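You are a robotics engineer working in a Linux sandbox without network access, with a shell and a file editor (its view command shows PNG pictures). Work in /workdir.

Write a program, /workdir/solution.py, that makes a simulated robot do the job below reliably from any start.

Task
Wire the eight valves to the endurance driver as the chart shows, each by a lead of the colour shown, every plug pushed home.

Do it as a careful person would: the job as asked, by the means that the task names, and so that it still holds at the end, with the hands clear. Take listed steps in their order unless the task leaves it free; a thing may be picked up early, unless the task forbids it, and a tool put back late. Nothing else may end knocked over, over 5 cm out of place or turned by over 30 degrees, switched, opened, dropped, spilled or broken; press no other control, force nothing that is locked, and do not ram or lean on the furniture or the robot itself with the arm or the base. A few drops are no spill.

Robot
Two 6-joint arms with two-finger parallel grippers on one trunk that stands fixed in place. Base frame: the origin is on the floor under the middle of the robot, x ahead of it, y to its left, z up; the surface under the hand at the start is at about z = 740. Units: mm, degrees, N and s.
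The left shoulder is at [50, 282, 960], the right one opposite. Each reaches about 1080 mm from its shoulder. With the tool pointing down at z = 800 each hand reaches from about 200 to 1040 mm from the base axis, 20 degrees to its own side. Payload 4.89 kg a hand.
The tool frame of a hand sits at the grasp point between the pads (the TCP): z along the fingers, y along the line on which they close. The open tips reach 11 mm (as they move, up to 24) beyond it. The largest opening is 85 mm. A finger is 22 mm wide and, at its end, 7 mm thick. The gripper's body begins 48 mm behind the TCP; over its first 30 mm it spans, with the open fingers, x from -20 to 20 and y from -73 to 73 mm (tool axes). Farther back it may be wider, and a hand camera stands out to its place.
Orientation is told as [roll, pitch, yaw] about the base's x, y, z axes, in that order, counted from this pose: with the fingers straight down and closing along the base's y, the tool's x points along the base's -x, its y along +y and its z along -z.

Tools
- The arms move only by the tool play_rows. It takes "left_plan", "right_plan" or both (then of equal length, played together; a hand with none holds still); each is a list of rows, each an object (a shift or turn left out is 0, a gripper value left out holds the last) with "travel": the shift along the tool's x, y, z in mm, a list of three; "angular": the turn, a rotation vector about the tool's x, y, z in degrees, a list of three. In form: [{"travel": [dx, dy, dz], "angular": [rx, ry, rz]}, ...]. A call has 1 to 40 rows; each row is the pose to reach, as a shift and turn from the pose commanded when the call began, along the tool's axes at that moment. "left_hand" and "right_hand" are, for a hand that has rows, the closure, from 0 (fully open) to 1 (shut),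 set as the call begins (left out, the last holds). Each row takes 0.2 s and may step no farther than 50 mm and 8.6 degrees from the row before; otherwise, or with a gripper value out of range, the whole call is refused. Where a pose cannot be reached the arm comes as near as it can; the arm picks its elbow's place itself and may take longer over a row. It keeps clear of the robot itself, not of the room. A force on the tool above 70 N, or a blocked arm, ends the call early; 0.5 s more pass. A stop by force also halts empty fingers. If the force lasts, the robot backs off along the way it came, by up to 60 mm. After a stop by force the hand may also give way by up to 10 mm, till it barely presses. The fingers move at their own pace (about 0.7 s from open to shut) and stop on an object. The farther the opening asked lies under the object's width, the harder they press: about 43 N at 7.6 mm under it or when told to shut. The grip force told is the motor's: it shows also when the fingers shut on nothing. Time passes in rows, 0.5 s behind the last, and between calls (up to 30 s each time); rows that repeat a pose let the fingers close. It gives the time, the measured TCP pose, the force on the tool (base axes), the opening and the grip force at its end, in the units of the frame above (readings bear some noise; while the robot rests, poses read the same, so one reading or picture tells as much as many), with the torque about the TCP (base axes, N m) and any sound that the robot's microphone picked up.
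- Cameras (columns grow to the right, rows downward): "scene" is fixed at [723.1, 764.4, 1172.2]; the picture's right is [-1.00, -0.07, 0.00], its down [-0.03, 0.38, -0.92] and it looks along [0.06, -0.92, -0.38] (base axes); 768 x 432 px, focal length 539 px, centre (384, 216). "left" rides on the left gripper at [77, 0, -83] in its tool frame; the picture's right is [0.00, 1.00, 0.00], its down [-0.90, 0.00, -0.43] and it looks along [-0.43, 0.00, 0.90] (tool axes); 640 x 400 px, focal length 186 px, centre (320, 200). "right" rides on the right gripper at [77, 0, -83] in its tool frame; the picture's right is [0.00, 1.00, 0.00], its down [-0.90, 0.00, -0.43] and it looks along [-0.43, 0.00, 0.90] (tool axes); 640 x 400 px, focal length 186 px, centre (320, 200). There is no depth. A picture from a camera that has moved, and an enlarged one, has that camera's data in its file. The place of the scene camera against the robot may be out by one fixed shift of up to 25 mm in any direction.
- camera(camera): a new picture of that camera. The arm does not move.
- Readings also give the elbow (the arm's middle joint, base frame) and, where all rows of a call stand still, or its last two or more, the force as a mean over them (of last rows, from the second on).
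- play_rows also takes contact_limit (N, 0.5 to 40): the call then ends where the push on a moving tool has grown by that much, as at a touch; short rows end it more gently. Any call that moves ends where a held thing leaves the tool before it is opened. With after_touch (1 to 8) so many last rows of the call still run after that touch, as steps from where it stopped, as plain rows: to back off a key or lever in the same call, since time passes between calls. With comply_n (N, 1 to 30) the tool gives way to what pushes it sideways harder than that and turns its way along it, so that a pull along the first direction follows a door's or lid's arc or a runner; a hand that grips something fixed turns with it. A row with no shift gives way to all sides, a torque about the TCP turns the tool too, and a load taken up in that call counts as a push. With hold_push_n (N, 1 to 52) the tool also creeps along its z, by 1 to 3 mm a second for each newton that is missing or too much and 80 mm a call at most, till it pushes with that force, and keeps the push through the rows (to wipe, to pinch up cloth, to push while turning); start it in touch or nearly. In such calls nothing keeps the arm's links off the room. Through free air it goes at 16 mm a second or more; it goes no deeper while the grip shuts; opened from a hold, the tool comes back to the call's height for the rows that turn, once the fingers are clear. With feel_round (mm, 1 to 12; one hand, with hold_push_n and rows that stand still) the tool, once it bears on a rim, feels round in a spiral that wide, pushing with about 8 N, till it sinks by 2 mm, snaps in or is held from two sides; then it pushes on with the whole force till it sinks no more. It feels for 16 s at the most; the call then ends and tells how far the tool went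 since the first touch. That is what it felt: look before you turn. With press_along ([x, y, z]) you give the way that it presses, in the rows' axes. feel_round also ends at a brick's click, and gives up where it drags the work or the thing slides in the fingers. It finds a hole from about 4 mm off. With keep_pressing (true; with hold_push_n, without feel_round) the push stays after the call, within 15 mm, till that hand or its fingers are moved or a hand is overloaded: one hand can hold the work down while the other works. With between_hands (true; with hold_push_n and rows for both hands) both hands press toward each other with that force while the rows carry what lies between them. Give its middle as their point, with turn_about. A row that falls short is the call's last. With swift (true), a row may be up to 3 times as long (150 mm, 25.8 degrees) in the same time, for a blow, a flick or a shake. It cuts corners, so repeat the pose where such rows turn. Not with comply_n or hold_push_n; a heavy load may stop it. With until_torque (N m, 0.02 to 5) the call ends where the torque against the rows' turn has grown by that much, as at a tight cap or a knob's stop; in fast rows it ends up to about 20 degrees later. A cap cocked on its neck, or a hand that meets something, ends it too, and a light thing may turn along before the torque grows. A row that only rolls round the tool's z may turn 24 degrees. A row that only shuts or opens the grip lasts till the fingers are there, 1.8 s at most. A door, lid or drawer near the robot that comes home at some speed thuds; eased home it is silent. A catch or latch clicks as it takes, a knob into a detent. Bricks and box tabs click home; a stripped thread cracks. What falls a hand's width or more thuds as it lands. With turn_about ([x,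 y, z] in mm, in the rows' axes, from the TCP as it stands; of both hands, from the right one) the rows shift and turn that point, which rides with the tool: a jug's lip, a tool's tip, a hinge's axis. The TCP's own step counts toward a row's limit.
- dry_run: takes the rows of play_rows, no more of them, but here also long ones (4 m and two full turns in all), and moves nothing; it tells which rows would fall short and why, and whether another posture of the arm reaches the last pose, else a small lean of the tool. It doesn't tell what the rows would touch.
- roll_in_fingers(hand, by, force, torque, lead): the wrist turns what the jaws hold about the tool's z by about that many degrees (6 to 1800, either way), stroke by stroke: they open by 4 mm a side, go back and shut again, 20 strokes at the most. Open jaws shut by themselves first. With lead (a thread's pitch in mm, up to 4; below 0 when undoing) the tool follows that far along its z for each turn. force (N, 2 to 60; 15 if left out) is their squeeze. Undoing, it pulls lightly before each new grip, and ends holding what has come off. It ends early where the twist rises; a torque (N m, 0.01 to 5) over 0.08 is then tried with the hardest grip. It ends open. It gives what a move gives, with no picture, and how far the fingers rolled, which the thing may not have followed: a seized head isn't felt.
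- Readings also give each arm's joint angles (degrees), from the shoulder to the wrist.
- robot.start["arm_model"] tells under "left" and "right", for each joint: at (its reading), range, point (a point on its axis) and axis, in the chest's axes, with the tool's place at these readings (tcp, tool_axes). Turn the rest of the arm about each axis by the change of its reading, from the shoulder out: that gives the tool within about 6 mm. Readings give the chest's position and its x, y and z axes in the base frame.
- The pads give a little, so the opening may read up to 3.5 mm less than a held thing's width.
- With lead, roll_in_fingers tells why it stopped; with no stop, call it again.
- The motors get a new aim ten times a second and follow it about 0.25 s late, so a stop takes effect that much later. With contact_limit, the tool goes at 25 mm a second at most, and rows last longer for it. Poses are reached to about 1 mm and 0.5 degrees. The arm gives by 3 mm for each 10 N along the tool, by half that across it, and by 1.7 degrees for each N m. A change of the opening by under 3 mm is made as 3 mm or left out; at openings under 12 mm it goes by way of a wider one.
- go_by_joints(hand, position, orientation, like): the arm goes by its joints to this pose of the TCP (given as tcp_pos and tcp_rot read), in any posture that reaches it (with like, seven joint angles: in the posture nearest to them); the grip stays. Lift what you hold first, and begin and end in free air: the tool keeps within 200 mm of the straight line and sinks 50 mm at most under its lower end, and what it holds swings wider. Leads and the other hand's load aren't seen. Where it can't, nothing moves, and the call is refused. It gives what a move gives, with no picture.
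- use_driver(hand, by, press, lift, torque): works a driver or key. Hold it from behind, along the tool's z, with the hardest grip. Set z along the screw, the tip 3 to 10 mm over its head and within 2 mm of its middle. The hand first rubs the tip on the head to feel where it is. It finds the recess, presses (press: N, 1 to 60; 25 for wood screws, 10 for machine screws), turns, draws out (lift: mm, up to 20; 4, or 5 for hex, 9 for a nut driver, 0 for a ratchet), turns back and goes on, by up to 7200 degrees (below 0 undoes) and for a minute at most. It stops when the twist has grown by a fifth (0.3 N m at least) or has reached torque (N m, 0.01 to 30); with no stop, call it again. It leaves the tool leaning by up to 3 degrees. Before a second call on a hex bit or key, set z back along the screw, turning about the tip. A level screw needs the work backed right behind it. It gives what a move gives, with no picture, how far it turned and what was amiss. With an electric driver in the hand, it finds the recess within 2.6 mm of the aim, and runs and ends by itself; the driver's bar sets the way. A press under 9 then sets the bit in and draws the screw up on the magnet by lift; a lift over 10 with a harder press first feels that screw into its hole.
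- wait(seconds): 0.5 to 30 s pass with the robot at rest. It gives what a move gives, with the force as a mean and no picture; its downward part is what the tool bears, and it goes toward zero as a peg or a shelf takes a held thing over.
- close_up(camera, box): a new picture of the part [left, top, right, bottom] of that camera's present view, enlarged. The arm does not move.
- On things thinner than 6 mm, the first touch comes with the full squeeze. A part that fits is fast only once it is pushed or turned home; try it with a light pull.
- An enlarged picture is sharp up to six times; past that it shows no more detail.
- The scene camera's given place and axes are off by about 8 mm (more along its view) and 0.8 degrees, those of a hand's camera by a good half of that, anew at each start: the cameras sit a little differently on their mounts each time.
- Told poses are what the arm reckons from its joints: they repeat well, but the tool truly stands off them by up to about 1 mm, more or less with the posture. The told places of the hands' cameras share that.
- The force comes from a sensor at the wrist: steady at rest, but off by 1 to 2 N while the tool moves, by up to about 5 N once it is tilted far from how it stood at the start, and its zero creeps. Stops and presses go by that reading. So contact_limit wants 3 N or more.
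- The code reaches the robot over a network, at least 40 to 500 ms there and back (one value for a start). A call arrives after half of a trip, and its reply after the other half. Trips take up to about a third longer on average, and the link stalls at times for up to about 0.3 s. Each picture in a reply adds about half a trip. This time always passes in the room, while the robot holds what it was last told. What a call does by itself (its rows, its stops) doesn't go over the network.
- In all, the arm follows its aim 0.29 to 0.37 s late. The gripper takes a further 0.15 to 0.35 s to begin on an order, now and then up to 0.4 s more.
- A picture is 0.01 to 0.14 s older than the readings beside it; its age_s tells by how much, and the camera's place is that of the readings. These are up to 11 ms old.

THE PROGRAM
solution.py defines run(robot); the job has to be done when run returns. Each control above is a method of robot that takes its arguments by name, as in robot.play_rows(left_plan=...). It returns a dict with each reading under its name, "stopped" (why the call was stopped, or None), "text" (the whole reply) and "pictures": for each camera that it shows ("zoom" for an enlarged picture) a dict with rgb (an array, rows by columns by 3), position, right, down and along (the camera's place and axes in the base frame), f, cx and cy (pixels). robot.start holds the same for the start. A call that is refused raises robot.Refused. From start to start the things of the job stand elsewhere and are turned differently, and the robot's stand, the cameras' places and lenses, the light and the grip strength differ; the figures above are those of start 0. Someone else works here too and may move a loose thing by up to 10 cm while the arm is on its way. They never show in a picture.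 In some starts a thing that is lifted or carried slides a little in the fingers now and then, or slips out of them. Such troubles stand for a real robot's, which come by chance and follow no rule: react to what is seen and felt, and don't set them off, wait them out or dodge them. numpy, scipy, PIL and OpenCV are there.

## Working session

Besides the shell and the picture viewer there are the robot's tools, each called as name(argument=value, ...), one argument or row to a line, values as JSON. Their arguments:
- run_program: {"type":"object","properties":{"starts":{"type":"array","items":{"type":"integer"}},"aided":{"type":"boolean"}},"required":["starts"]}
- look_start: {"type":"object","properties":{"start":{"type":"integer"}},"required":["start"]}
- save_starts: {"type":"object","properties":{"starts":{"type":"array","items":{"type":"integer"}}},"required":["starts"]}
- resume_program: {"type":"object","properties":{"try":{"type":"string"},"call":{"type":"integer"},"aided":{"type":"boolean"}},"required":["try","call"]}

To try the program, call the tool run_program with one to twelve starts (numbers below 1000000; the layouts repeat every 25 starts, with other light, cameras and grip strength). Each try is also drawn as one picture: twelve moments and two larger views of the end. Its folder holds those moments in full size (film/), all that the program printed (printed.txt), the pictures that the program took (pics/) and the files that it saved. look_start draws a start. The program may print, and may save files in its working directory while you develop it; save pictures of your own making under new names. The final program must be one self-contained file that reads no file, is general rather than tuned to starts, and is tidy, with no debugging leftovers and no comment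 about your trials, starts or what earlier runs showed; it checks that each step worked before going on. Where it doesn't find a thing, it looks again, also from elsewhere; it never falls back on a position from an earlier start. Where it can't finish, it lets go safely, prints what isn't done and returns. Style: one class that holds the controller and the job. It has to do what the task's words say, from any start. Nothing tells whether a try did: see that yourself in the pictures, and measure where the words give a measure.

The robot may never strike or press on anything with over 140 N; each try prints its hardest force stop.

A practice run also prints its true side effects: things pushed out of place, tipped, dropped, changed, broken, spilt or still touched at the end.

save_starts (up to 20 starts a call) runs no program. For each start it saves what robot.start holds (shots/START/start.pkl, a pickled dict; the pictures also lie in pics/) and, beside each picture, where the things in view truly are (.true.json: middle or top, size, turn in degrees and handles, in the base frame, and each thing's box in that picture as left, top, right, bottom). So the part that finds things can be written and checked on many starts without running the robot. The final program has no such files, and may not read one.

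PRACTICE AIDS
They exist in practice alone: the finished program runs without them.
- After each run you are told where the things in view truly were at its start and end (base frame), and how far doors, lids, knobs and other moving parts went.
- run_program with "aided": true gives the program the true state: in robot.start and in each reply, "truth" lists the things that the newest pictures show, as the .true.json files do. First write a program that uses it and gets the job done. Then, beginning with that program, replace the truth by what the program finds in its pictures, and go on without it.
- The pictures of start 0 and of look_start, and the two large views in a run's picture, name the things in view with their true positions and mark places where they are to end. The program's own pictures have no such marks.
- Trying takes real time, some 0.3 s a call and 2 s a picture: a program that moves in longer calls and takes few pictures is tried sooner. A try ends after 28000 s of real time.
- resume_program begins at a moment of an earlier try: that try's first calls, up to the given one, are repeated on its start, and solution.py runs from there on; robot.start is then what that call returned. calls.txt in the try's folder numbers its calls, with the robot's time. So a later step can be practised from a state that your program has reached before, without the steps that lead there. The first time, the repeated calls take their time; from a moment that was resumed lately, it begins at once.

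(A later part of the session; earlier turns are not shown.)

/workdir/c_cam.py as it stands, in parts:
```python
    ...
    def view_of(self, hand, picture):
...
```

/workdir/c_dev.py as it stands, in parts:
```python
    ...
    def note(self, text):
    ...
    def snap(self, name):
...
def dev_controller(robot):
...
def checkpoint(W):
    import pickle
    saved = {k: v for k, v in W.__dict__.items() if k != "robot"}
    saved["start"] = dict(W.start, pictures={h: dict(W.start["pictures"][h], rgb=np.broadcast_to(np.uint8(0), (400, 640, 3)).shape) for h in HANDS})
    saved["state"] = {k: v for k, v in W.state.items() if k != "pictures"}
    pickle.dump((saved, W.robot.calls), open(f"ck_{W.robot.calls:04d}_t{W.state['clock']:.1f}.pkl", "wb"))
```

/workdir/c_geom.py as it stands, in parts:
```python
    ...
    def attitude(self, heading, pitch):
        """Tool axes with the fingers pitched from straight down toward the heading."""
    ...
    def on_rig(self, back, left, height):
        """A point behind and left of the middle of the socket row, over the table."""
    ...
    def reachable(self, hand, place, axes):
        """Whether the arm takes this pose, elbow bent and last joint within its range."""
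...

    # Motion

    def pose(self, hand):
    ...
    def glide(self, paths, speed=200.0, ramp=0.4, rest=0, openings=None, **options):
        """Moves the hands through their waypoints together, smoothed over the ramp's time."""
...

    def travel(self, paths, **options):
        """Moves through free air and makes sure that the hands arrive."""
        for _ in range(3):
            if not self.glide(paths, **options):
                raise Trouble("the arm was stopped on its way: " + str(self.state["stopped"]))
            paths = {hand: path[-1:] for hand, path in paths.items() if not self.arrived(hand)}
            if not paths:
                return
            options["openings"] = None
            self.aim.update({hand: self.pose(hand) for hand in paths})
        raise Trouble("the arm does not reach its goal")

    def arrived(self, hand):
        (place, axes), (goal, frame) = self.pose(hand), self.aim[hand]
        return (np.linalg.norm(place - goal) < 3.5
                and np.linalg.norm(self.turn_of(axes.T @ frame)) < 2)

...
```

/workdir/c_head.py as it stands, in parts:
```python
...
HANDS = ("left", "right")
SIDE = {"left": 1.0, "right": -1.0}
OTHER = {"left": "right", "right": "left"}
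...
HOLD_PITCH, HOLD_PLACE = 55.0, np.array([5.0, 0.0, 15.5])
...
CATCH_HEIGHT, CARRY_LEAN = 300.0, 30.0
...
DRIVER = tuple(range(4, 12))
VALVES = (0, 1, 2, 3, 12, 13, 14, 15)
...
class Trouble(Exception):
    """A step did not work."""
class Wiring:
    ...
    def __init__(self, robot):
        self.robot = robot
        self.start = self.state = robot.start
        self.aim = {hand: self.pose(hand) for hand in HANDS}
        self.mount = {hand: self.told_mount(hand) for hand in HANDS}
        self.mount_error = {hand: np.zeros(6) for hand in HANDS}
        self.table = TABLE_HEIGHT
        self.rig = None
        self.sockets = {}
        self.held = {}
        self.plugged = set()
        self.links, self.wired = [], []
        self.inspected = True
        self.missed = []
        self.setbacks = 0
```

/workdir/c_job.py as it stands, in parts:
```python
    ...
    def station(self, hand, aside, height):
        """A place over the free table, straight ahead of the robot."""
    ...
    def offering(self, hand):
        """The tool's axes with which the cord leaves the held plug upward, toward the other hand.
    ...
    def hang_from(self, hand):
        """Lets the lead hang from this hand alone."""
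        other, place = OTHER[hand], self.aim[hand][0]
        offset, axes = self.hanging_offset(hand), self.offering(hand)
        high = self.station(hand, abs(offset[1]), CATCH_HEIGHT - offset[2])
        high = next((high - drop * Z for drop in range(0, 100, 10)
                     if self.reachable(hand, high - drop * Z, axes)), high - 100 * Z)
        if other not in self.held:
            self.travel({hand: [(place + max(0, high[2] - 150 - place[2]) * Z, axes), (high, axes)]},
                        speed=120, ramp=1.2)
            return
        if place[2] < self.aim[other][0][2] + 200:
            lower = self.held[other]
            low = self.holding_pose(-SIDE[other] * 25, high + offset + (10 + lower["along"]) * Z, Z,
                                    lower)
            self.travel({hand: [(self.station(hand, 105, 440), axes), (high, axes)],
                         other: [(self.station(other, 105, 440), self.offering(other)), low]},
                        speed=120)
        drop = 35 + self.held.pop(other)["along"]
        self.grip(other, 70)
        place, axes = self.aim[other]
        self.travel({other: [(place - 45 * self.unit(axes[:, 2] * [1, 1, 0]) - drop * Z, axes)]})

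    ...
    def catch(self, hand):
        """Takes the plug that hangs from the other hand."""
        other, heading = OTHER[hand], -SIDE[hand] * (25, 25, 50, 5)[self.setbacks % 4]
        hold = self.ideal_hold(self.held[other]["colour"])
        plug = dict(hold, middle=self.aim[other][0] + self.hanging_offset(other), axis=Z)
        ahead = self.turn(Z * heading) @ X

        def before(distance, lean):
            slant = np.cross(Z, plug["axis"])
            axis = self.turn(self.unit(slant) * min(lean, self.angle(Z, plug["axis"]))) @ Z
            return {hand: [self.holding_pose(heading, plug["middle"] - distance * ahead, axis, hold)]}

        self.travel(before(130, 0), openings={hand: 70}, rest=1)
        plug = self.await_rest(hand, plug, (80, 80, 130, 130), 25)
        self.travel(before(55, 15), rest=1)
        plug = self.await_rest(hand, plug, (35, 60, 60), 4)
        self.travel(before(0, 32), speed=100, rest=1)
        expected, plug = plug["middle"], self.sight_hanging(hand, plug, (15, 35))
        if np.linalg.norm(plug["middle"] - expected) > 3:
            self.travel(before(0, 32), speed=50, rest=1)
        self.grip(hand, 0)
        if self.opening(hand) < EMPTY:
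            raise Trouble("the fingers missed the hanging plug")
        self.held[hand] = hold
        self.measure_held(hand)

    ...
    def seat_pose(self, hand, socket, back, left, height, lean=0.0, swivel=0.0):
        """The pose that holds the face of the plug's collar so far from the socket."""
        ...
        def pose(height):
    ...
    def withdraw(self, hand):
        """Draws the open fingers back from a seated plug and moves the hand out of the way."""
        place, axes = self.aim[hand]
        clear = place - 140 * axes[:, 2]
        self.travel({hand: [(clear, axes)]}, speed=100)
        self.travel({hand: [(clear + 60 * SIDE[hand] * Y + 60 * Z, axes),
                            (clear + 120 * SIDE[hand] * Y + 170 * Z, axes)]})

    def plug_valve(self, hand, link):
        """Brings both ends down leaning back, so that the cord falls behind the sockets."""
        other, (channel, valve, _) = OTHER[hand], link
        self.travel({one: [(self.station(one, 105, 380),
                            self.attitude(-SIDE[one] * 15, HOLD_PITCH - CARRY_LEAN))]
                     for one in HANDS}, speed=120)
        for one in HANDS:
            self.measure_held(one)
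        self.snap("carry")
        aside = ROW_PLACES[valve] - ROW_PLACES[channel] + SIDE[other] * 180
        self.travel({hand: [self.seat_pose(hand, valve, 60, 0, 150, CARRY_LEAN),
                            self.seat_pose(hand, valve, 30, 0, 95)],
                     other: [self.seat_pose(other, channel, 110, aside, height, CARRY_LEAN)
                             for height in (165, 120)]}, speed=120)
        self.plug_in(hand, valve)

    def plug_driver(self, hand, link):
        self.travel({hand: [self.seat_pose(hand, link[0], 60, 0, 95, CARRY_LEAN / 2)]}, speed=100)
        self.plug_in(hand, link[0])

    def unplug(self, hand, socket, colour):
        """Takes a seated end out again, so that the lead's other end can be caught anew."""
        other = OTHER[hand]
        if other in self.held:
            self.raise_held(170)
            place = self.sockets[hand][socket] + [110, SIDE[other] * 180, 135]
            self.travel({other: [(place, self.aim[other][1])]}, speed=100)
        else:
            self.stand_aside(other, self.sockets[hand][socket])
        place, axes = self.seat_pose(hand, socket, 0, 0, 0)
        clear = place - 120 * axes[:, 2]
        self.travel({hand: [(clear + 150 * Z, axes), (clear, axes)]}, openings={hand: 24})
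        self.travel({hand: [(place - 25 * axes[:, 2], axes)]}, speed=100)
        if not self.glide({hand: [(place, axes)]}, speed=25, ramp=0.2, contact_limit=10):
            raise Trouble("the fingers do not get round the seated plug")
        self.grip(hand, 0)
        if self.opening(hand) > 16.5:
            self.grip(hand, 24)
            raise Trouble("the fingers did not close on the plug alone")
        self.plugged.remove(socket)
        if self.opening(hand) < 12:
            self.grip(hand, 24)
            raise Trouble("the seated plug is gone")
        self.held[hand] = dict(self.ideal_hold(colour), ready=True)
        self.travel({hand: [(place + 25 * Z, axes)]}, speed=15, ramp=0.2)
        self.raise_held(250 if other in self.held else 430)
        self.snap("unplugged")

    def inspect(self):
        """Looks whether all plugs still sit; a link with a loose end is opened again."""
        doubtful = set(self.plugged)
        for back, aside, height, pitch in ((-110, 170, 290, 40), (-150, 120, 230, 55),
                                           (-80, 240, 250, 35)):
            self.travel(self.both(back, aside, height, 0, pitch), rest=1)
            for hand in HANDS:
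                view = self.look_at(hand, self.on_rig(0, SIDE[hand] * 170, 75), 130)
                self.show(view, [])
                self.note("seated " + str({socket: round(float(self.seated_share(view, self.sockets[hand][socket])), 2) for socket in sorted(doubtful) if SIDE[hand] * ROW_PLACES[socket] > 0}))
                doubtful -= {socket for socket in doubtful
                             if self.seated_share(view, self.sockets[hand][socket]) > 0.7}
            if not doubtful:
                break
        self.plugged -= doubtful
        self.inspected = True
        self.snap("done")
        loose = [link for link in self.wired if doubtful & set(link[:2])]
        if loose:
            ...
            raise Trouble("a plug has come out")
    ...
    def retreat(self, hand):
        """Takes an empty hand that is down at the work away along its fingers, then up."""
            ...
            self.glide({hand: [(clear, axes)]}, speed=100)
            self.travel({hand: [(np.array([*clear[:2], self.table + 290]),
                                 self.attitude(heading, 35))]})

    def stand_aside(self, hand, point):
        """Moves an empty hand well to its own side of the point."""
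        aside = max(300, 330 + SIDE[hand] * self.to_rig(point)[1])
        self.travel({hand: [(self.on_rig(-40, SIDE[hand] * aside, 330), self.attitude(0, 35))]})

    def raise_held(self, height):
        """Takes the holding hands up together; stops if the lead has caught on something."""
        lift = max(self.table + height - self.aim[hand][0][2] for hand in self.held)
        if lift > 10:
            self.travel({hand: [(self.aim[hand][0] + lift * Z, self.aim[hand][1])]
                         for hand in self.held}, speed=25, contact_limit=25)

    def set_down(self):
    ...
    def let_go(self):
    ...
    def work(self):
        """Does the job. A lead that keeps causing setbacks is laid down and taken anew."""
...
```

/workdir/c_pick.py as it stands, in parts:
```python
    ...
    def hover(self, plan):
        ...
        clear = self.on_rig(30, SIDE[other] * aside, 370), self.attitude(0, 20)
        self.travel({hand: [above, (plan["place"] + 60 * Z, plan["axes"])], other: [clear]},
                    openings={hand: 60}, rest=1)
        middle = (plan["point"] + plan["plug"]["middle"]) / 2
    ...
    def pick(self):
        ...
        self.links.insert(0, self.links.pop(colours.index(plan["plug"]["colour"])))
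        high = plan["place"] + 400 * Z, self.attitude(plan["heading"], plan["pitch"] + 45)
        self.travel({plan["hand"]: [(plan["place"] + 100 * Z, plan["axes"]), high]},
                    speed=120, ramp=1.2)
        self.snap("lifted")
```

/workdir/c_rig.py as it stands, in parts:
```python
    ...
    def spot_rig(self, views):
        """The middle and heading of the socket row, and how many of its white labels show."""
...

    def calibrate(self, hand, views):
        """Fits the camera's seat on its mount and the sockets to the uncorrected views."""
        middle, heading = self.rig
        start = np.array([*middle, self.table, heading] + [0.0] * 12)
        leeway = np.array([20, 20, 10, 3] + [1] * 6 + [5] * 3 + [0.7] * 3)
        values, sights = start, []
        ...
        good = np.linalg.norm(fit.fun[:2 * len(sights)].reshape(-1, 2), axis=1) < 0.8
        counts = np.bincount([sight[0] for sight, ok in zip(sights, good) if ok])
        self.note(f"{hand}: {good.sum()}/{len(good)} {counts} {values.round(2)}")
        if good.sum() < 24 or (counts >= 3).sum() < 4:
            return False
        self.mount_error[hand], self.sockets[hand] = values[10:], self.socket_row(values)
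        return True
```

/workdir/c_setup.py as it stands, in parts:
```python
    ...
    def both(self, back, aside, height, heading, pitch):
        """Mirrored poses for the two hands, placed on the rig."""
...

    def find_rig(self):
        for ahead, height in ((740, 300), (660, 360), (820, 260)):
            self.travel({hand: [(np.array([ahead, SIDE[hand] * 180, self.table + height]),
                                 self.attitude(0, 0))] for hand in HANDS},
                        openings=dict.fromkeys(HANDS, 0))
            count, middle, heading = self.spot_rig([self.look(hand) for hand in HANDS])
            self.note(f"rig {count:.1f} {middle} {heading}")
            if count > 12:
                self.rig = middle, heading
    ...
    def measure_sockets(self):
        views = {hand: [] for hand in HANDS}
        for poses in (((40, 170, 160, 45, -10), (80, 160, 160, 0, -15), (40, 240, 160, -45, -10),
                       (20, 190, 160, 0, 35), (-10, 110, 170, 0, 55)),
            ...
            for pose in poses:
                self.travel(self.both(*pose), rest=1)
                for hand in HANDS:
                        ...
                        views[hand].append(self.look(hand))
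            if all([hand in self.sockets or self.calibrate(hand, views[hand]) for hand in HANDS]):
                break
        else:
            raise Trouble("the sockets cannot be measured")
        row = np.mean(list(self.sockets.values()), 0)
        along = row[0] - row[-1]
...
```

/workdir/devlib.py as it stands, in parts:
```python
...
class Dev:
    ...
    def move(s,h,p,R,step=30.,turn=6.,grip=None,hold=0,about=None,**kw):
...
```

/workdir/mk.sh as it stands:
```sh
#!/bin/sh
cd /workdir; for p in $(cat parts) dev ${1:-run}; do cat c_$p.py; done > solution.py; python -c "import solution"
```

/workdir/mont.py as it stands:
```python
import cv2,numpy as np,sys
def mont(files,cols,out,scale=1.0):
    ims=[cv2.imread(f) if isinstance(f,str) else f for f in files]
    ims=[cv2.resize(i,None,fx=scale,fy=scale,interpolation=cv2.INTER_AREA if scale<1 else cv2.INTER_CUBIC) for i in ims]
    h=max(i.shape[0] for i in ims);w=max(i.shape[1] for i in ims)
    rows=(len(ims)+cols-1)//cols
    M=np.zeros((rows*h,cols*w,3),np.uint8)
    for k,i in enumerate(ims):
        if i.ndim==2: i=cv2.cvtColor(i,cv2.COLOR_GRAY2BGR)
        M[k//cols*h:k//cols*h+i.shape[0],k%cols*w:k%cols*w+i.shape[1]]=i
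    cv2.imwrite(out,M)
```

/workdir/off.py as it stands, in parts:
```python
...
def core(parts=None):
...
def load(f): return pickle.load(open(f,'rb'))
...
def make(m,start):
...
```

View /workdir/v/a.png

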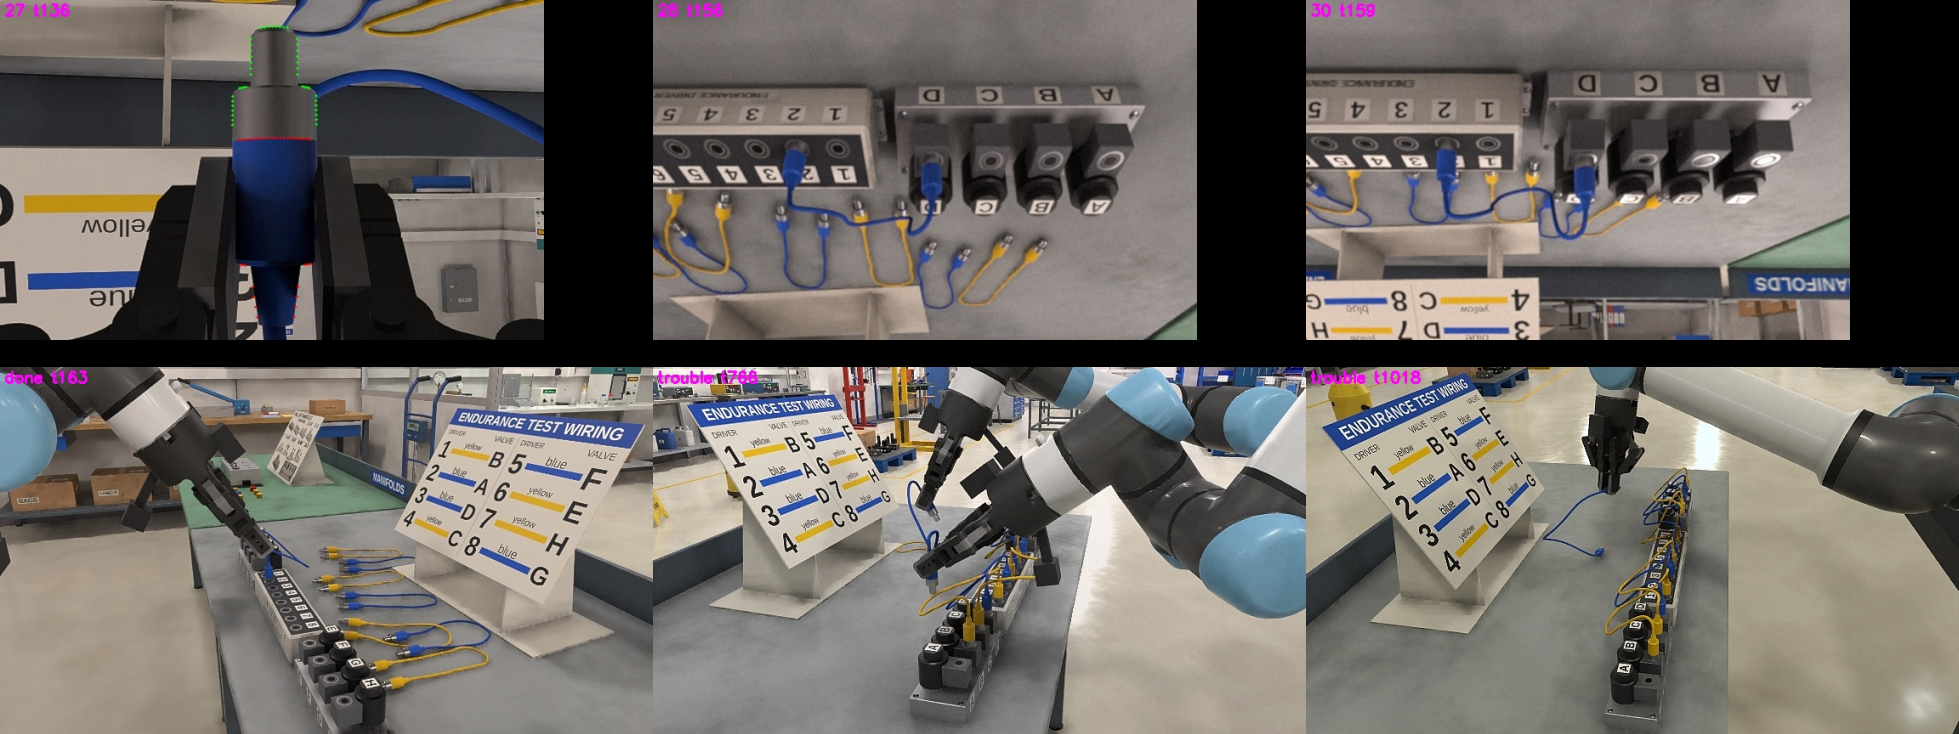

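```bash
cd /workdir && grep -h " left: " runs/01[267]_start*/log.txt | awk '{print $0}' | sed 's/.*\] \[//' | awk '{printf "%s/%s/%s ", $1,$2,$4}'; echo; cat > t21.py <<'E'
from off import *
m=core(); W=make(m,16)
saved,_=load(sorted(glob.glob('runs/017_start16/ck_0500*'))[0])
st=W.start; W.__dict__.update(saved); W.start=st
ROW=m['ROW_PLACES']; SIDE=m['SIDE']
ch,va=5,0
aside=ROW[va]-ROW[ch]-180
for back in (110,90,70,50):
  for h in (165,120):
    for lean in (30,15):
      for sw in (0,15,30):
        p=W.seat_pose('right',ch,back,aside,h,lean,sw); print(back,h,lean,sw,p[0].round(),W.reachable('right',*p),end=' | ')
      print()
E
python t21.py; ls runs/017_start16/ck_05* | head -3; python - <<'E'
import pickle,glob
s,_=pickle.load(open(sorted(glob.glob('/workdir/runs/017_start16/ck_0511*'))[0],'rb')); print(s['state']['text'])
E
```

```text
708.6/-40.49/-0.02 [98/c75/relaxed [235/c164/relaxed [322/c220/relaxed [432/c292/relaxed [532/c356/relaxed [606/c404/relaxed [716/c476/relaxed 710.32/9./0.03 [135/c81/relaxed [221/c129/relaxed [332/c193/relaxed [470/c269/relaxed [575/c329/relaxed [668/c381/relaxed [793/c452/relaxed [894/c508/relaxed 711.51/-89.25/-0.03 [95/c68/relaxed [214/c144/relaxed [316/c208/relaxed [400/c260/relaxed [500/c324/relaxed [611/c396/relaxed [705/c456/relaxed [834/c539/relaxed 711.47/9./0.05 [110/c72/relaxed [226/c144/relaxed [306/c194/relaxed [408/c258/relaxed [538/c338/relaxed [634/c398/relaxed [748/c473/relaxed 709.04/-39.62/-0.06 [133/c85/relaxed [219/c137/relaxed [321/c197/relaxed [470/c288/relaxed [560/c340/relaxed [681/c412/relaxed [780/c472/relaxed [862/c520/relaxed 708.24/10.37/-0.01 [113/c81/relaxed [191/c133/relaxed [282/c193/relaxed [414/c278/relaxed [484/c326/relaxed [598/c406/relaxed [698/c475/relaxed [806/c547/relaxed 708.66/-40.36/0.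 711.49/8.95/0.07 709.1/9.17/0.02 711.23/58.88/0.17 710.43/9.92/-0.06 709.66/10.55/-0.01 711.43/-40.07/0.11 710.83/58.56/-0.07 708.88/10.51/0.2 709.42/9.63/-0.05 711.88/-89.79/0.13 711.37/109.65/0.03 707.92/9.96/-0.13 709.83/8.26/0.06 712.33/-40.35/0.11 710.76/10.36/-0.06 710.57/11.02/-0.02 711.2/11.83/0.13 
110 165 30 0 [819. 252. 992.] False | 110 165 30 15 [819. 249. 992.] False | 110 165 30 30 [821. 248. 991.] False | 
110 165 15 0 [815. 252. 991.] True | 110 165 15 15 [815. 249. 991.] True | 110 165 15 30 [817. 248. 991.] True | 
110 120 30 0 [819. 252. 947.] False | 110 120 30 15 [819. 249. 947.] False | 110 120 30 30 [821. 248. 946.] True | 
110 120 15 0 [815. 252. 946.] True | 110 120 15 15 [815. 249. 946.] True | 110 120 15 30 [817. 248. 946.] True | 
90 165 30 0 [799. 252. 992.] False | 90 165 30 15 [799. 249. 992.] True | 90 165 30 30 [801. 248. 991.] True | 
90 165 15 0 [795. 252. 991.] True | 90 165 15 15 [795. 249. 991.] True | 90 165 15 30 [797. 248. 991.] True | 
90 120 30 0 [799. 252. 947.] False | 90 120 30 15 [799. 249. 947.] True | 90 120 30 30 [801. 248. 946.] True | 
90 120 15 0 [795. 252. 946.] True | 90 120 15 15 [795. 249. 946.] True | 90 120 15 30 [797. 248. 946.] True | 
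70 165 30 0 [779. 252. 992.] False | 70 165 30 15 [779. 249. 992.] True | 70 165 30 30 [781. 248. 991.] True | 
70 165 15 0 [775. 252. 991.] True | 70 165 15 15 [775. 249. 991.] True | 70 165 15 30 [777. 248. 991.] True | 
70 120 30 0 [779. 252. 947.] True | 70 120 30 15 [779. 249. 947.] True | 70 120 30 30 [781. 248. 946.] True | 
70 120 15 0 [775. 252. 946.] True | 70 120 15 15 [775. 249. 946.] True | 70 120 15 30 [777. 248. 946.] True | 
50 165 30 0 [759. 252. 992.] True | 50 165 30 15 [759. 249. 992.] True | 50 165 30 30 [761. 248. 991.] True | 
50 165 15 0 [755. 252. 991.] True | 50 165 15 15 [755. 249. 991.] True | 50 165 15 30 [757. 248. 991.] True | 
50 120 30 0 [759. 252. 947.] True | 50 120 30 15 [759. 249. 947.] True | 50 120 30 30 [761. 248. 946.] True | 
50 120 15 0 [755. 252. 946.] True | 50 120 15 15 [755. 249. 946.] True | 50 120 15 30 [757. 248. 946.] True | 
runs/017_start16/ck_0500_t753.4.pkl
runs/017_start16/ck_0511_t770.8.pkl
runs/017_start16/ck_0522_t789.2.pkl
clock: 770.8
left_tcp_pos: [735.0, 432.3, 939.8]
left_tcp_rot: [0.4, -52.4, -0.4]
left_force: [2.2, -1.8, -1.9]
left_mean force: [2.26, -1.91, -2.09]
left_moment: [0.17, 0.0, 0.26]
left_width: 14.5
left_finger_force: 30.9
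left_joint angles: [-17.5, 26.6, 0.0, 120.8, 198.6, 76.2, -11.2]
left_elbow: [244.1, 471.0, 1339.9]
right_tcp_pos: [816.7, 237.0, 967.3]
right_tcp_rot: [8.3, -25.3, 9.6]
right_force: [-1.4, 2.1, 0.5]
right_mean force: [-1.47, 2.0, 0.57]
right_moment: [-0.28, -0.15, -0.13]
right_width: 14.8
right_finger_force: 30.4
right_joint angles: [33.9, 76.8, 0.0, 1.2, 104.4, 92.5, 21.8]
right_elbow: [400.0, -184.0, 1057.0]
left joints allow a turn about the tool's z of: [160.0, -180.0]
chest position: [-0.1, -0.0, 960.0]
chest axes: [[1.0, 0.0, 0.0], [0.0, 1.0, 0.0], [0.0, 0.0, 1.0]]
```

```bash
cd /workdir && for d in runs/01[67]_start*; do python - $d <<'E'
import sys,re
L=open(sys.argv[1]+'/log.txt').read().split('\n')[:3]
r=re.search(r'rig (\S+) \[(.*?)\] (\S+)',L[0]); a=[re.search(r'\] \[(.*?)\]',l)[1].split() for l in L[1:]]
import numpy as np
np.set_printoptions(precision=1,suppress=True)
a=np.array(a,float); print(sys.argv[1][-7:],r[1],np.array(r[2].split(),float)-a[0,:2],r[3],a[0,:3]-a[1,:3],np.abs(a[:,4:10]).max(1),[l.split()[4] for l in L[1:]])
E
done; ls runs/017_start21/pics | head -40 | tr '\n' ' '; cat runs/017_start21/pics/005_left.json; head -20 runs/017_start21/calls.txt
```

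```text
_start0 15.2 [-0.7 -3.6] 0.5 [-1.1  0.3 -0.5] [0.1 0.6] ['49/49', '48/48']
_start3 16.0 [ 4.5 -0.9] 0.0 [ 1.3 -1.4 -0.8] [0.1 0.5] ['49/49', '51/52']
_start4 16.0 [-1.1  0.8] 0.0 [-0.9 -0.8  0.7] [0.1 0.4] ['50/50', '45/46']
_start7 15.3 [-3.2  1.1] 0.0 [ 1.3 -0.7  0.6] [0.1 0.6] ['48/49', '47/47']
_start8 12.3 [-0.4 -1.9] 0.0 [-0.3 -0.4 -0.7] [0.8 0.5] ['48/48', '50/50']
_start9 16.0 [-1.7 -2.6] 0.0 [-0.3  0.5  0.6] [0.3 0.2] ['48/49', '45/46']
start11 16.0 [0.6 2.1] 0.0 [ 1.7 -0.8  0.2] [0.1 0.7] ['51/51', '49/51']
start12 15.1 [-0.8 -4.6] -0.5 [ 0.2 -1.6 -0. ] [0.3 0.6] ['49/49', '40/40']
start13 16.0 [-2.9 -0.5] -0.5 [-0.6  0.9 -0.1] [0.6 0.2] ['47/48', '37/37']
start14 15.7 [0.6 4.4] 0.0 [-0.5 -0.2  1.1] [0.3 0.5] ['47/47', '47/47']
start15 15.9 [2.1 1.8] 0.5 [ 2.2 -0.6 -0.7] [0.4 0.5] ['49/49', '48/48']
start16 15.6 [ 4.6 -5.7] 0.0 [ 1.5 -0.2  0.8] [0.1 0.7] ['50/50', '47/49']
start17 16.0 [2.1 8. ] 0.0 [-2.2  0.1  0.3] [0.2 0.6] ['51/51', '51/53']
start18 13.8 [4.2 3.7] 0.5 [-0.8 -1.5 -0.1] [0.1 0.4] ['50/50', '50/50']
start19 15.3 [-2.3 -1.6] 0.5 [ 2.8 -0.1  0.3] [0.2 0.7] ['51/51', '50/50']
start20 16.0 [ 1.2 -2.4] 0.0 [ 0.3 -0.5  1. ] [0.1 0.7] ['51/52', '43/43']
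start21 14.5 [ 5.4 11. ] 0.0 [  0.8 -31.3  -1.1] [ 0.6 32. ] ['48/49', '43/43']
start22 16.0 [-1.2  2.2] 0.0 [ 1.   1.2 -0.6] [0.5 0.2] ['50/52', '49/51']
000_left.json 000_left.png 000_right.json 000_right.png 000_scene.json 000_scene.png 002_left.json 002_left.png 003_right.json 003_right.png 006_left.json 006_left.png 007_right.json 007_right.png 009_left.json 009_left.png 010_right.json 010_right.png 013_left.json 013_left.png 014_right.json 014_right.png 017_left.json 017_left.png 018_right.json 018_right.png 020_left.json 020_left.png 021_right.json 021_right.png 024_zoom.json 024_zoom.png 025_zoom.json 025_zoom.png 027_zoom.json 027_zoom.png 028_zoom.json 028_zoom.png 031_zoom.json 031_zoom.png 1 2.3 s play_rows
2 2.8 s camera
3 3.5 s camera
4 6.6 s play_rows
5 7.0 s camera
6 7.8 s camera
7 10.7 s play_rows
8 11.2 s camera
9 11.8 s camera
10 14.8 s play_rows
11 15.4 s camera
12 16.0 s camera
13 19.3 s play_rows
14 19.9 s camera
15 20.5 s camera
16 22.9 s play_rows
17 23.3 s camera
18 24.0 s camera
19 27.9 s play_rows
20 28.3 s close_upcat: runs/017_start21/pics/005_left.json: No such file or directory
```

```bash
cd /workdir && python - <<'E'
def sub(f,*pairs):
    s=open(f).read()
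    for a,b in pairs:
        assert s.count(a)==1,(f,a,s.count(a))
        s=s.replace(a,b)
    open(f,'w').write(s)
sub('c_rig.py',
('''    def calibrate(self, hand, views):
        """Fits the camera's seat on its mount and the sockets to the uncorrected views."""
        middle, heading = self.rig
        start = np.array([*middle, self.table, heading] + [0.0] * 12)
''','''    def calibrate(self, hand, views, aside):
        """Fits the camera's seat on its mount and the sockets to the uncorrected views.

        The driver's sockets look alike, so the fit counts only if the valves agree with it.
        """
        start = np.array([*self.on_rig(0, aside, 0), self.rig[1]] + [0.0] * 12)
'''),
('''        counts = np.bincount([sight[0] for sight, ok in zip(sights, good) if ok])
        self.note(f"{hand}: {good.sum()}/{len(good)} {counts} {values.round(2)}")
        if good.sum() < 24 or (counts >= 3).sum() < 4:
            return False
''','''        numbers, sockets = np.array([sight[:2] for sight in sights])[good].T
        on_driver = np.isin(sockets, DRIVER)
        self.note(f"{hand}: {good.sum()}/{len(good)} {on_driver.sum()} {np.bincount(numbers)} {values.round(2)}")
        if (min(on_driver.sum(), (~on_driver).sum()) < 10 or (np.bincount(numbers) >= 3).sum() < 4
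                or np.abs(values[4:10]).max() > 3):
            return False
'''))
sub('c_setup.py',
('''        views = {hand: [] for hand in HANDS}
''','''        views, self.sockets = {hand: [] for hand in HANDS}, {}
'''),
('''            if all([hand in self.sockets or self.calibrate(hand, views[hand]) for hand in HANDS]):
                break
        else:
            raise Trouble("the sockets cannot be measured")
''','''            for hand in HANDS:
                for aside in (0, -12, 12):
                    if hand not in self.sockets:
                        self.calibrate(hand, views[hand], aside)
            if len(self.sockets) == 2:
                break
        if len(self.sockets) < 2 or np.abs(np.subtract(*self.sockets.values())).max() > 10:
            raise Trouble("the sockets cannot be measured")
'''),
('''    def find_rig(self):
''','''    def find_rig(self):
        self.mount_error = {hand: np.zeros(6) for hand in HANDS}
'''),
("            self.travel({hand: [(np.array([ahead, SIDE[hand] * 180, self.table + height]),\n                                 self.attitude(0, 0))] for hand in HANDS},\n                        openings=dict.fromkeys(HANDS, 0))",
 "            self.move({hand: [(np.array([ahead, SIDE[hand] * 180, self.table + height]),\n                               self.attitude(0, 0))] for hand in HANDS},\n                      openings=dict.fromkeys(HANDS, 0))"),
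("self.travel(self.both(*pose), rest=1)","self.move(self.both(*pose), rest=1)"),
("if count > 12:","if count > 11:"))
sub('c_chart.py',("self.travel(self.both(","self.move(self.both("))
s=open('c_geom.py').read()
old=s[s.index("    def travel("):s.index("    def arrived")]
sub('c_geom.py',(old,'''    def move(self, paths, **options):
        """Moves through free air as far as the arms reach; tells whether the hands arrived."""
        for _ in range(3):
            if not self.glide(paths, **options):
                raise Trouble("the arm was stopped on its way: " + str(self.state["stopped"]))
            paths = {hand: path[-1:] for hand, path in paths.items() if not self.arrived(hand)}
            if not paths:
                return True
            self.note(f"SHORT {[(hand, self.pose(hand)[0], paths[hand][0][0]) for hand in paths]}")
            options["openings"] = None
            self.aim.update({hand: self.pose(hand) for hand in paths})
        return False

    def travel(self, paths, **options):
        """Moves to goals that have to be met exactly."""
        if not self.move(paths, **options):
            raise Trouble("the arm does not reach its goal")

'''),
('''    # Motion
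''','''    def within_reach(self, hand, poses):
        """The first of the poses that the arm takes, else the last."""
        return next((pose for pose in poses if self.reachable(hand, *pose)), poses[-1])

    # Motion
'''))
sub('c_pick.py',
("self.travel(self.both(back","self.move(self.both(back"),
('''        self.travel({hand: [above, (plan["place"] + 60 * Z, plan["axes"])], other: [clear]},
                    openings={hand: 60}, rest=1)''','''        self.move({hand: [above, (plan["place"] + 60 * Z, plan["axes"])], other: [clear]},
                  openings={hand: 60}, rest=1)'''),
('''        high = plan["place"] + 400 * Z, self.attitude(plan["heading"], plan["pitch"] + 45)
        self.travel({plan["hand"]: [(plan["place"] + 100 * Z, plan["axes"]), high]},
                    speed=120, ramp=1.2)
''','''        hand, place = plan["hand"], plan["place"]
        high = self.within_reach(hand, [
            (place + 400 * Z, self.attitude(heading, plan["pitch"] + 45))
            for heading in np.linspace(plan["heading"], -SIDE[hand] * 25, 5)])
        self.move({hand: [(place + 100 * Z, plan["axes"]), high]}, speed=120, ramp=1.2)
'''))
sub('c_job.py',
('''        high = next((high - drop * Z for drop in range(0, 100, 10)
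                     if self.reachable(hand, high - drop * Z, axes)), high - 100 * Z)
''','''        high, _ = self.within_reach(hand, [(high - drop * Z, axes) for drop in range(0, 101, 10)])
'''),
('''            self.travel({hand: [(place + max(0, high[2] - 150 - place[2]) * Z, axes), (high, axes)]},
                        speed=120, ramp=1.2)''','''            self.move({hand: [(place + max(0, high[2] - 150 - place[2]) * Z, axes), (high, axes)]},
                      speed=120, ramp=1.2)'''),
('''            self.travel({hand: [(self.station(hand, 105, 440), axes), (high, axes)],
                         other: [(self.station(other, 105, 440), self.offering(other)), low]},
                        speed=120)''','''            self.move({hand: [(self.station(hand, 105, 440), axes), (high, axes)],
                       other: [(self.station(other, 105, 440), self.offering(other)), low]},
                      speed=120)'''),
("self.travel({other: [(place - 45 *","self.move({other: [(place - 45 *"),
("self.travel(before(130, 0)","self.move(before(130, 0)"),
("self.travel(before(55, 15)","self.move(before(55, 15)"),
('''        self.travel({hand: [(clear + 60 * SIDE[hand] * Y + 60 * Z, axes),
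                            (clear + 120 * SIDE[hand] * Y + 170 * Z, axes)]})''','''        self.move({hand: [(clear + 60 * SIDE[hand] * Y + 60 * Z, axes),
                          (clear + 120 * SIDE[hand] * Y + 170 * Z, axes)]})'''),
('''        self.travel({one: [(self.station(one, 105, 380),
                            self.attitude(-SIDE[one] * 15, HOLD_PITCH - CARRY_LEAN))]
                     for one in HANDS}, speed=120)''','''        self.move({one: [(self.station(one, 105, 380),
                          self.attitude(-SIDE[one] * 15, HOLD_PITCH - CARRY_LEAN))]
                   for one in HANDS}, speed=120)'''),
('''        self.travel({hand: [self.seat_pose(hand, valve, 60, 0, 150, CARRY_LEAN),
                            self.seat_pose(hand, valve, 30, 0, 95)],
                     other: [self.seat_pose(other, channel, 110, aside, height, CARRY_LEAN)
                             for height in (165, 120)]}, speed=120)''','''        beside = [self.within_reach(other, [
            self.seat_pose(other, channel, 110 - 60 * ease, aside, height,
                           CARRY_LEAN - 15 * ease, -SIDE[other] * 15 * ease)
            for ease in np.linspace(0, 1, 5)]) for height in (165, 120)]
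        self.move({hand: [self.seat_pose(hand, valve, 60, 0, 150, CARRY_LEAN),
                          self.seat_pose(hand, valve, 30, 0, 95)], other: beside}, speed=120)'''),
("self.travel({hand: [self.seat_pose(hand, link[0], 60","self.move({hand: [self.seat_pose(hand, link[0], 60"),
("self.travel({other: [(place, self.aim[other][1])]}, speed=100)","self.move({other: [(place, self.aim[other][1])]}, speed=100)"),
("self.travel(self.both(back","self.move(self.both(back"),
('''            self.travel({hand: [(np.array([*clear[:2], self.table + 290]),
                                 self.attitude(heading, 35))]})''','''            self.move({hand: [(np.array([*clear[:2], self.table + 290]),
                               self.attitude(heading, 35))]})'''),
("self.travel({hand: [(self.on_rig(-40, SIDE","self.move({hand: [(self.on_rig(-40, SIDE"),
('''        """Takes the holding hands up together; stops if the lead has caught on something."""
        lift = max(self.table + height - self.aim[hand][0][2] for hand in self.held)
        if lift > 10:
            self.travel({hand: [(self.aim[hand][0] + lift * Z, self.aim[hand][1])]
                         for hand in self.held}, speed=25, contact_limit=25)
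''','''        """Takes the holding hands up together; lets go if the lead has caught on something."""
        lift = max(self.table + height - self.aim[hand][0][2] for hand in self.held)
        paths = {hand: [(self.aim[hand][0] + lift * Z, self.aim[hand][1])] for hand in self.held}
        if lift > 10 and not self.glide(paths, speed=25, contact_limit=25):
            self.let_go()
            raise Trouble("the lead has caught on something")
        self.aim.update({hand: self.pose(hand) for hand in paths if not self.arrived(hand)})
'''))
sub('c_head.py',("        self.mount_error = {hand: np.zeros(6) for hand in HANDS}\n","        self.mount_error = {}\n"))
E
./mk.sh; cat runs/017_start21/pics/006_left.json; cat > t22.py <<'E'
from off import *
import json,re
m=core()
def view(W,f,hand):
    j=json.load(open(f[:-4]+'.json')); p=dict(j,rgb=cv2.imread(f)[:,:,::-1]); 
    for k in ('position','right','down','along'): p[k]=np.array(p[k])
    return W.view_of(hand,p)
for d in sys.argv[1:]:
    W=make(m,int(d.split('start')[1])); W.note=print; W.mount_error={h:np.zeros(6) for h in m['HANDS']}
    V={h:[view(W,f,h) for f in sorted(glob.glob(f'{d}/pics/*_{h}.png'))[1:7]] for h in m['HANDS']}
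    c,mid,hd=W.spot_rig([V[h][0] for h in V]); W.rig=mid,hd; print(d,c,mid)
    for h in V:
        for a in (0,-12,12,24):
            t=time.time(); W.mount_error[h]=np.zeros(6); print(a,W.calibrate(h,V[h][1:],a),round(time.time()-t,1))
E
python t22.py runs/017_start21 runs/017_start13
```

```text
{"position": [713.5, 149.8, 995.0], "right": [-0.7056, 0.7086, 0.0011], "down": [0.6829, 0.6797, 0.2674], "along": [0.1887, 0.1894, -0.9636], "f": 186.5, "cx": 320.0, "cy": 200.0, "age_s": 0.02}runs/017_start21 14.549448 [716.  22.]
left: 48/49 30 [ 7 12 13  8  8] [710.57  11.02 739.62  -0.02  -0.09  -0.1    0.47  -0.17  -0.22   0.59  -3.75  -2.67  -0.13   0.33  -0.59  -0.19]
0 True 0.7
left: 48/49 30 [ 7 12 13  8  8] [710.57  11.03 739.63  -0.02  -0.08  -0.11   0.47  -0.18  -0.23   0.6   -3.74  -2.67  -0.13   0.33  -0.59  -0.19]
-12 True 0.6
left: 11/23 6 [0 3 6 1 1] [727.79  41.54 743.89   2.12  -0.49  11.02  -4.05  -0.63   0.17  -0.54  -8.31  -7.26   8.87  -3.68   1.36  -1.65]
12 False 0.7
left: 41/41 28 [ 7 10 10  7  7] [710.59  43.08 739.65  -0.01  -0.02  13.81   0.5    0.    -0.    -0.    -3.7   -2.7   -0.09   0.32  -0.59  -0.19]
24 False 0.7
right: 43/43 27 [ 8 11 11  8  5] [709.74  42.27 740.71   0.04   0.    -0.     0.     0.1  -31.99   0.4    0.97   0.63  -8.81   0.23   0.2    0.4 ]
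0 False 0.7
right: 50/50 32 [ 9 12 14  9  6] [709.74  10.26 740.7    0.05   0.18   0.07   0.38   0.1    0.02   0.42   0.96   0.62  -8.8    0.23   0.2    0.4 ]
-12 True 0.7
right: 27/27 27 [4 7 7 4 5] [709.97  42.26 740.69  -0.04  -0.     0.    -0.    -0.     0.    -0.     0.85   0.42  -8.55   0.21   0.23   0.48]
12 False 0.6
right: 39/39 27 [ 7 10 10  7  5] [709.78  42.19 740.76   0.03   0.    -0.    -0.     0.16  14.08   0.45   0.86   0.7   -8.75   0.24   0.22   0.4 ]
24 False 0.7
runs/017_start13 16.0 [706.  10.]
left: 47/48 31 [ 9 12 12  9  5] [708.88  10.51 739.74   0.2    0.09   0.12   0.59  -0.    -0.    -0.     0.19   0.64   4.24  -0.23   0.13  -0.31]
0 True 0.7
left: 47/48 31 [ 9 12 12  9  5] [708.89  10.51 739.75   0.2    0.09   0.11   0.58   0.    -0.    -0.     0.19   0.63   4.24  -0.23   0.13  -0.31]
-12 True 0.7
left: 47/48 31 [ 9 12 12  9  5] [708.88  10.51 739.74   0.2    0.08   0.12   0.58  -0.    -0.     0.     0.2    0.63   4.25  -0.23   0.12  -0.31]
12 True 0.7
left: 29/29 29 [5 7 7 5 5] [708.71  42.14 739.48   0.29  -0.    -0.    -0.    -0.     0.    -0.    -0.59   0.16   3.66  -0.33   0.32  -0.33]
24 False 0.7
right: 37/37 22 [ 8 12  7  7  3] [709.47   9.57 739.82   0.06  -0.     0.     0.     0.15   0.14  -0.16  -2.86   0.52  -5.61  -0.42  -0.15   0.22]
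0 True 0.7
right: 38/38 23 [ 8 12  8  7  3] [709.47   9.55 739.82   0.06  -0.     0.     0.     0.14   0.15  -0.15  -2.85   0.51  -5.6   -0.42  -0.15   0.21]
-12 True 0.7
right: 38/38 23 [ 8 12  8  7  3] [709.46   9.57 739.8    0.07  -0.    -0.     0.     0.12   0.14  -0.13  -2.83   0.5   -5.61  -0.43  -0.15   0.21]
12 True 0.6
right: 18/18 18 [4 7 3 2 2] [709.29  41.81 739.74   0.14  -0.     0.    -0.    -0.    -0.     0.    -2.47   0.43  -5.81  -0.43  -0.2    0.18]
24 False 0.5
```

```bash
cd /workdir && cat > c_exp.py <<'E'


def run(robot):
    W = dev_controller(robot)
    seed = int(abs(robot.start["left_tcp_pos"][0]) * 10) % 7
    kinds = ["top", "inner_late", "outer_over", "inner_mid", "pull_valve", "inner_over", "pull_driver"]
    done = set()

    def due(kind):
        k = len(W.wired) - (not W.inspected)
        if k not in done and kinds[(k + seed) % 7] == kind:
            done.add(k)
            W.note(f"FAULT {kind} lead {k}")
            return True

    def slip(hand):
        W.robot.play_rows(**{hand + "_plan": [{}] * 6, hand + "_hand": 0.55})
        W.state = W.robot.play_rows(**{hand + "_plan": [{}] * 4, hand + "_hand": 1.0})
        W.snap("fault")

    catch, push, note, inspect, plug_in = W.catch, W.push, W.note, W.inspect, W.plug_in

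    def catch2(hand):
        if due("top"):
            slip(OTHER[hand])
        catch(hand)

    def push2(hand, socket, *a):
        if socket in VALVES and due("outer_over"):
            slip(hand)
        if socket in DRIVER and due("inner_over"):
            slip(hand)
        return push(hand, socket, *a)

    def note2(text):
        note(text)
        if text.startswith("push") and text.endswith("True") and len(W.held) == 2 and due("inner_mid"):
            slip(HANDS[int(text.split()[1]) < 8])
        if text.startswith("STEP") and len(W.held) == 1 and W.links[0][1] in W.plugged and due("inner_late"):
            slip(list(W.held)[0])

    def inspect2():
        for kind, end in (("pull_valve", 1), ("pull_driver", 0)):
            if due(kind):
                link = W.wired[len(W.wired) // 2]
                hand = HANDS[link[1] > 7] if end else HANDS[link[1] < 7]
                for h in HANDS:
                    W.retreat(h)
                W.stand_aside(OTHER[hand], W.sockets[hand][link[end]])
                raise_held, W.raise_held = W.raise_held, lambda h: None
                try:
                    W.unplug(hand, link[end], link[2])
                finally:
                    W.raise_held = raise_held
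                W.plugged.add(link[end])
                W.move({hand: [(W.aim[hand][0] + [25, 0, 10], W.aim[hand][1])]})
                W.let_go()
                W.retreat(hand)
                W.snap("fault")
        inspect()

    W.catch, W.push, W.note, W.inspect = catch2, push2, note2, inspect2
    W.mark = lambda: checkpoint(W)
    W.work()
E
python - <<'E'
s=open('/workdir/c_dev.py').read()
s=s.replace('''if k != "robot"}''','''if k != "robot" and not callable(v)}''')
open('/workdir/c_dev.py','w').write(s)
E
./mk.sh exp
```

```text
(no output)
```

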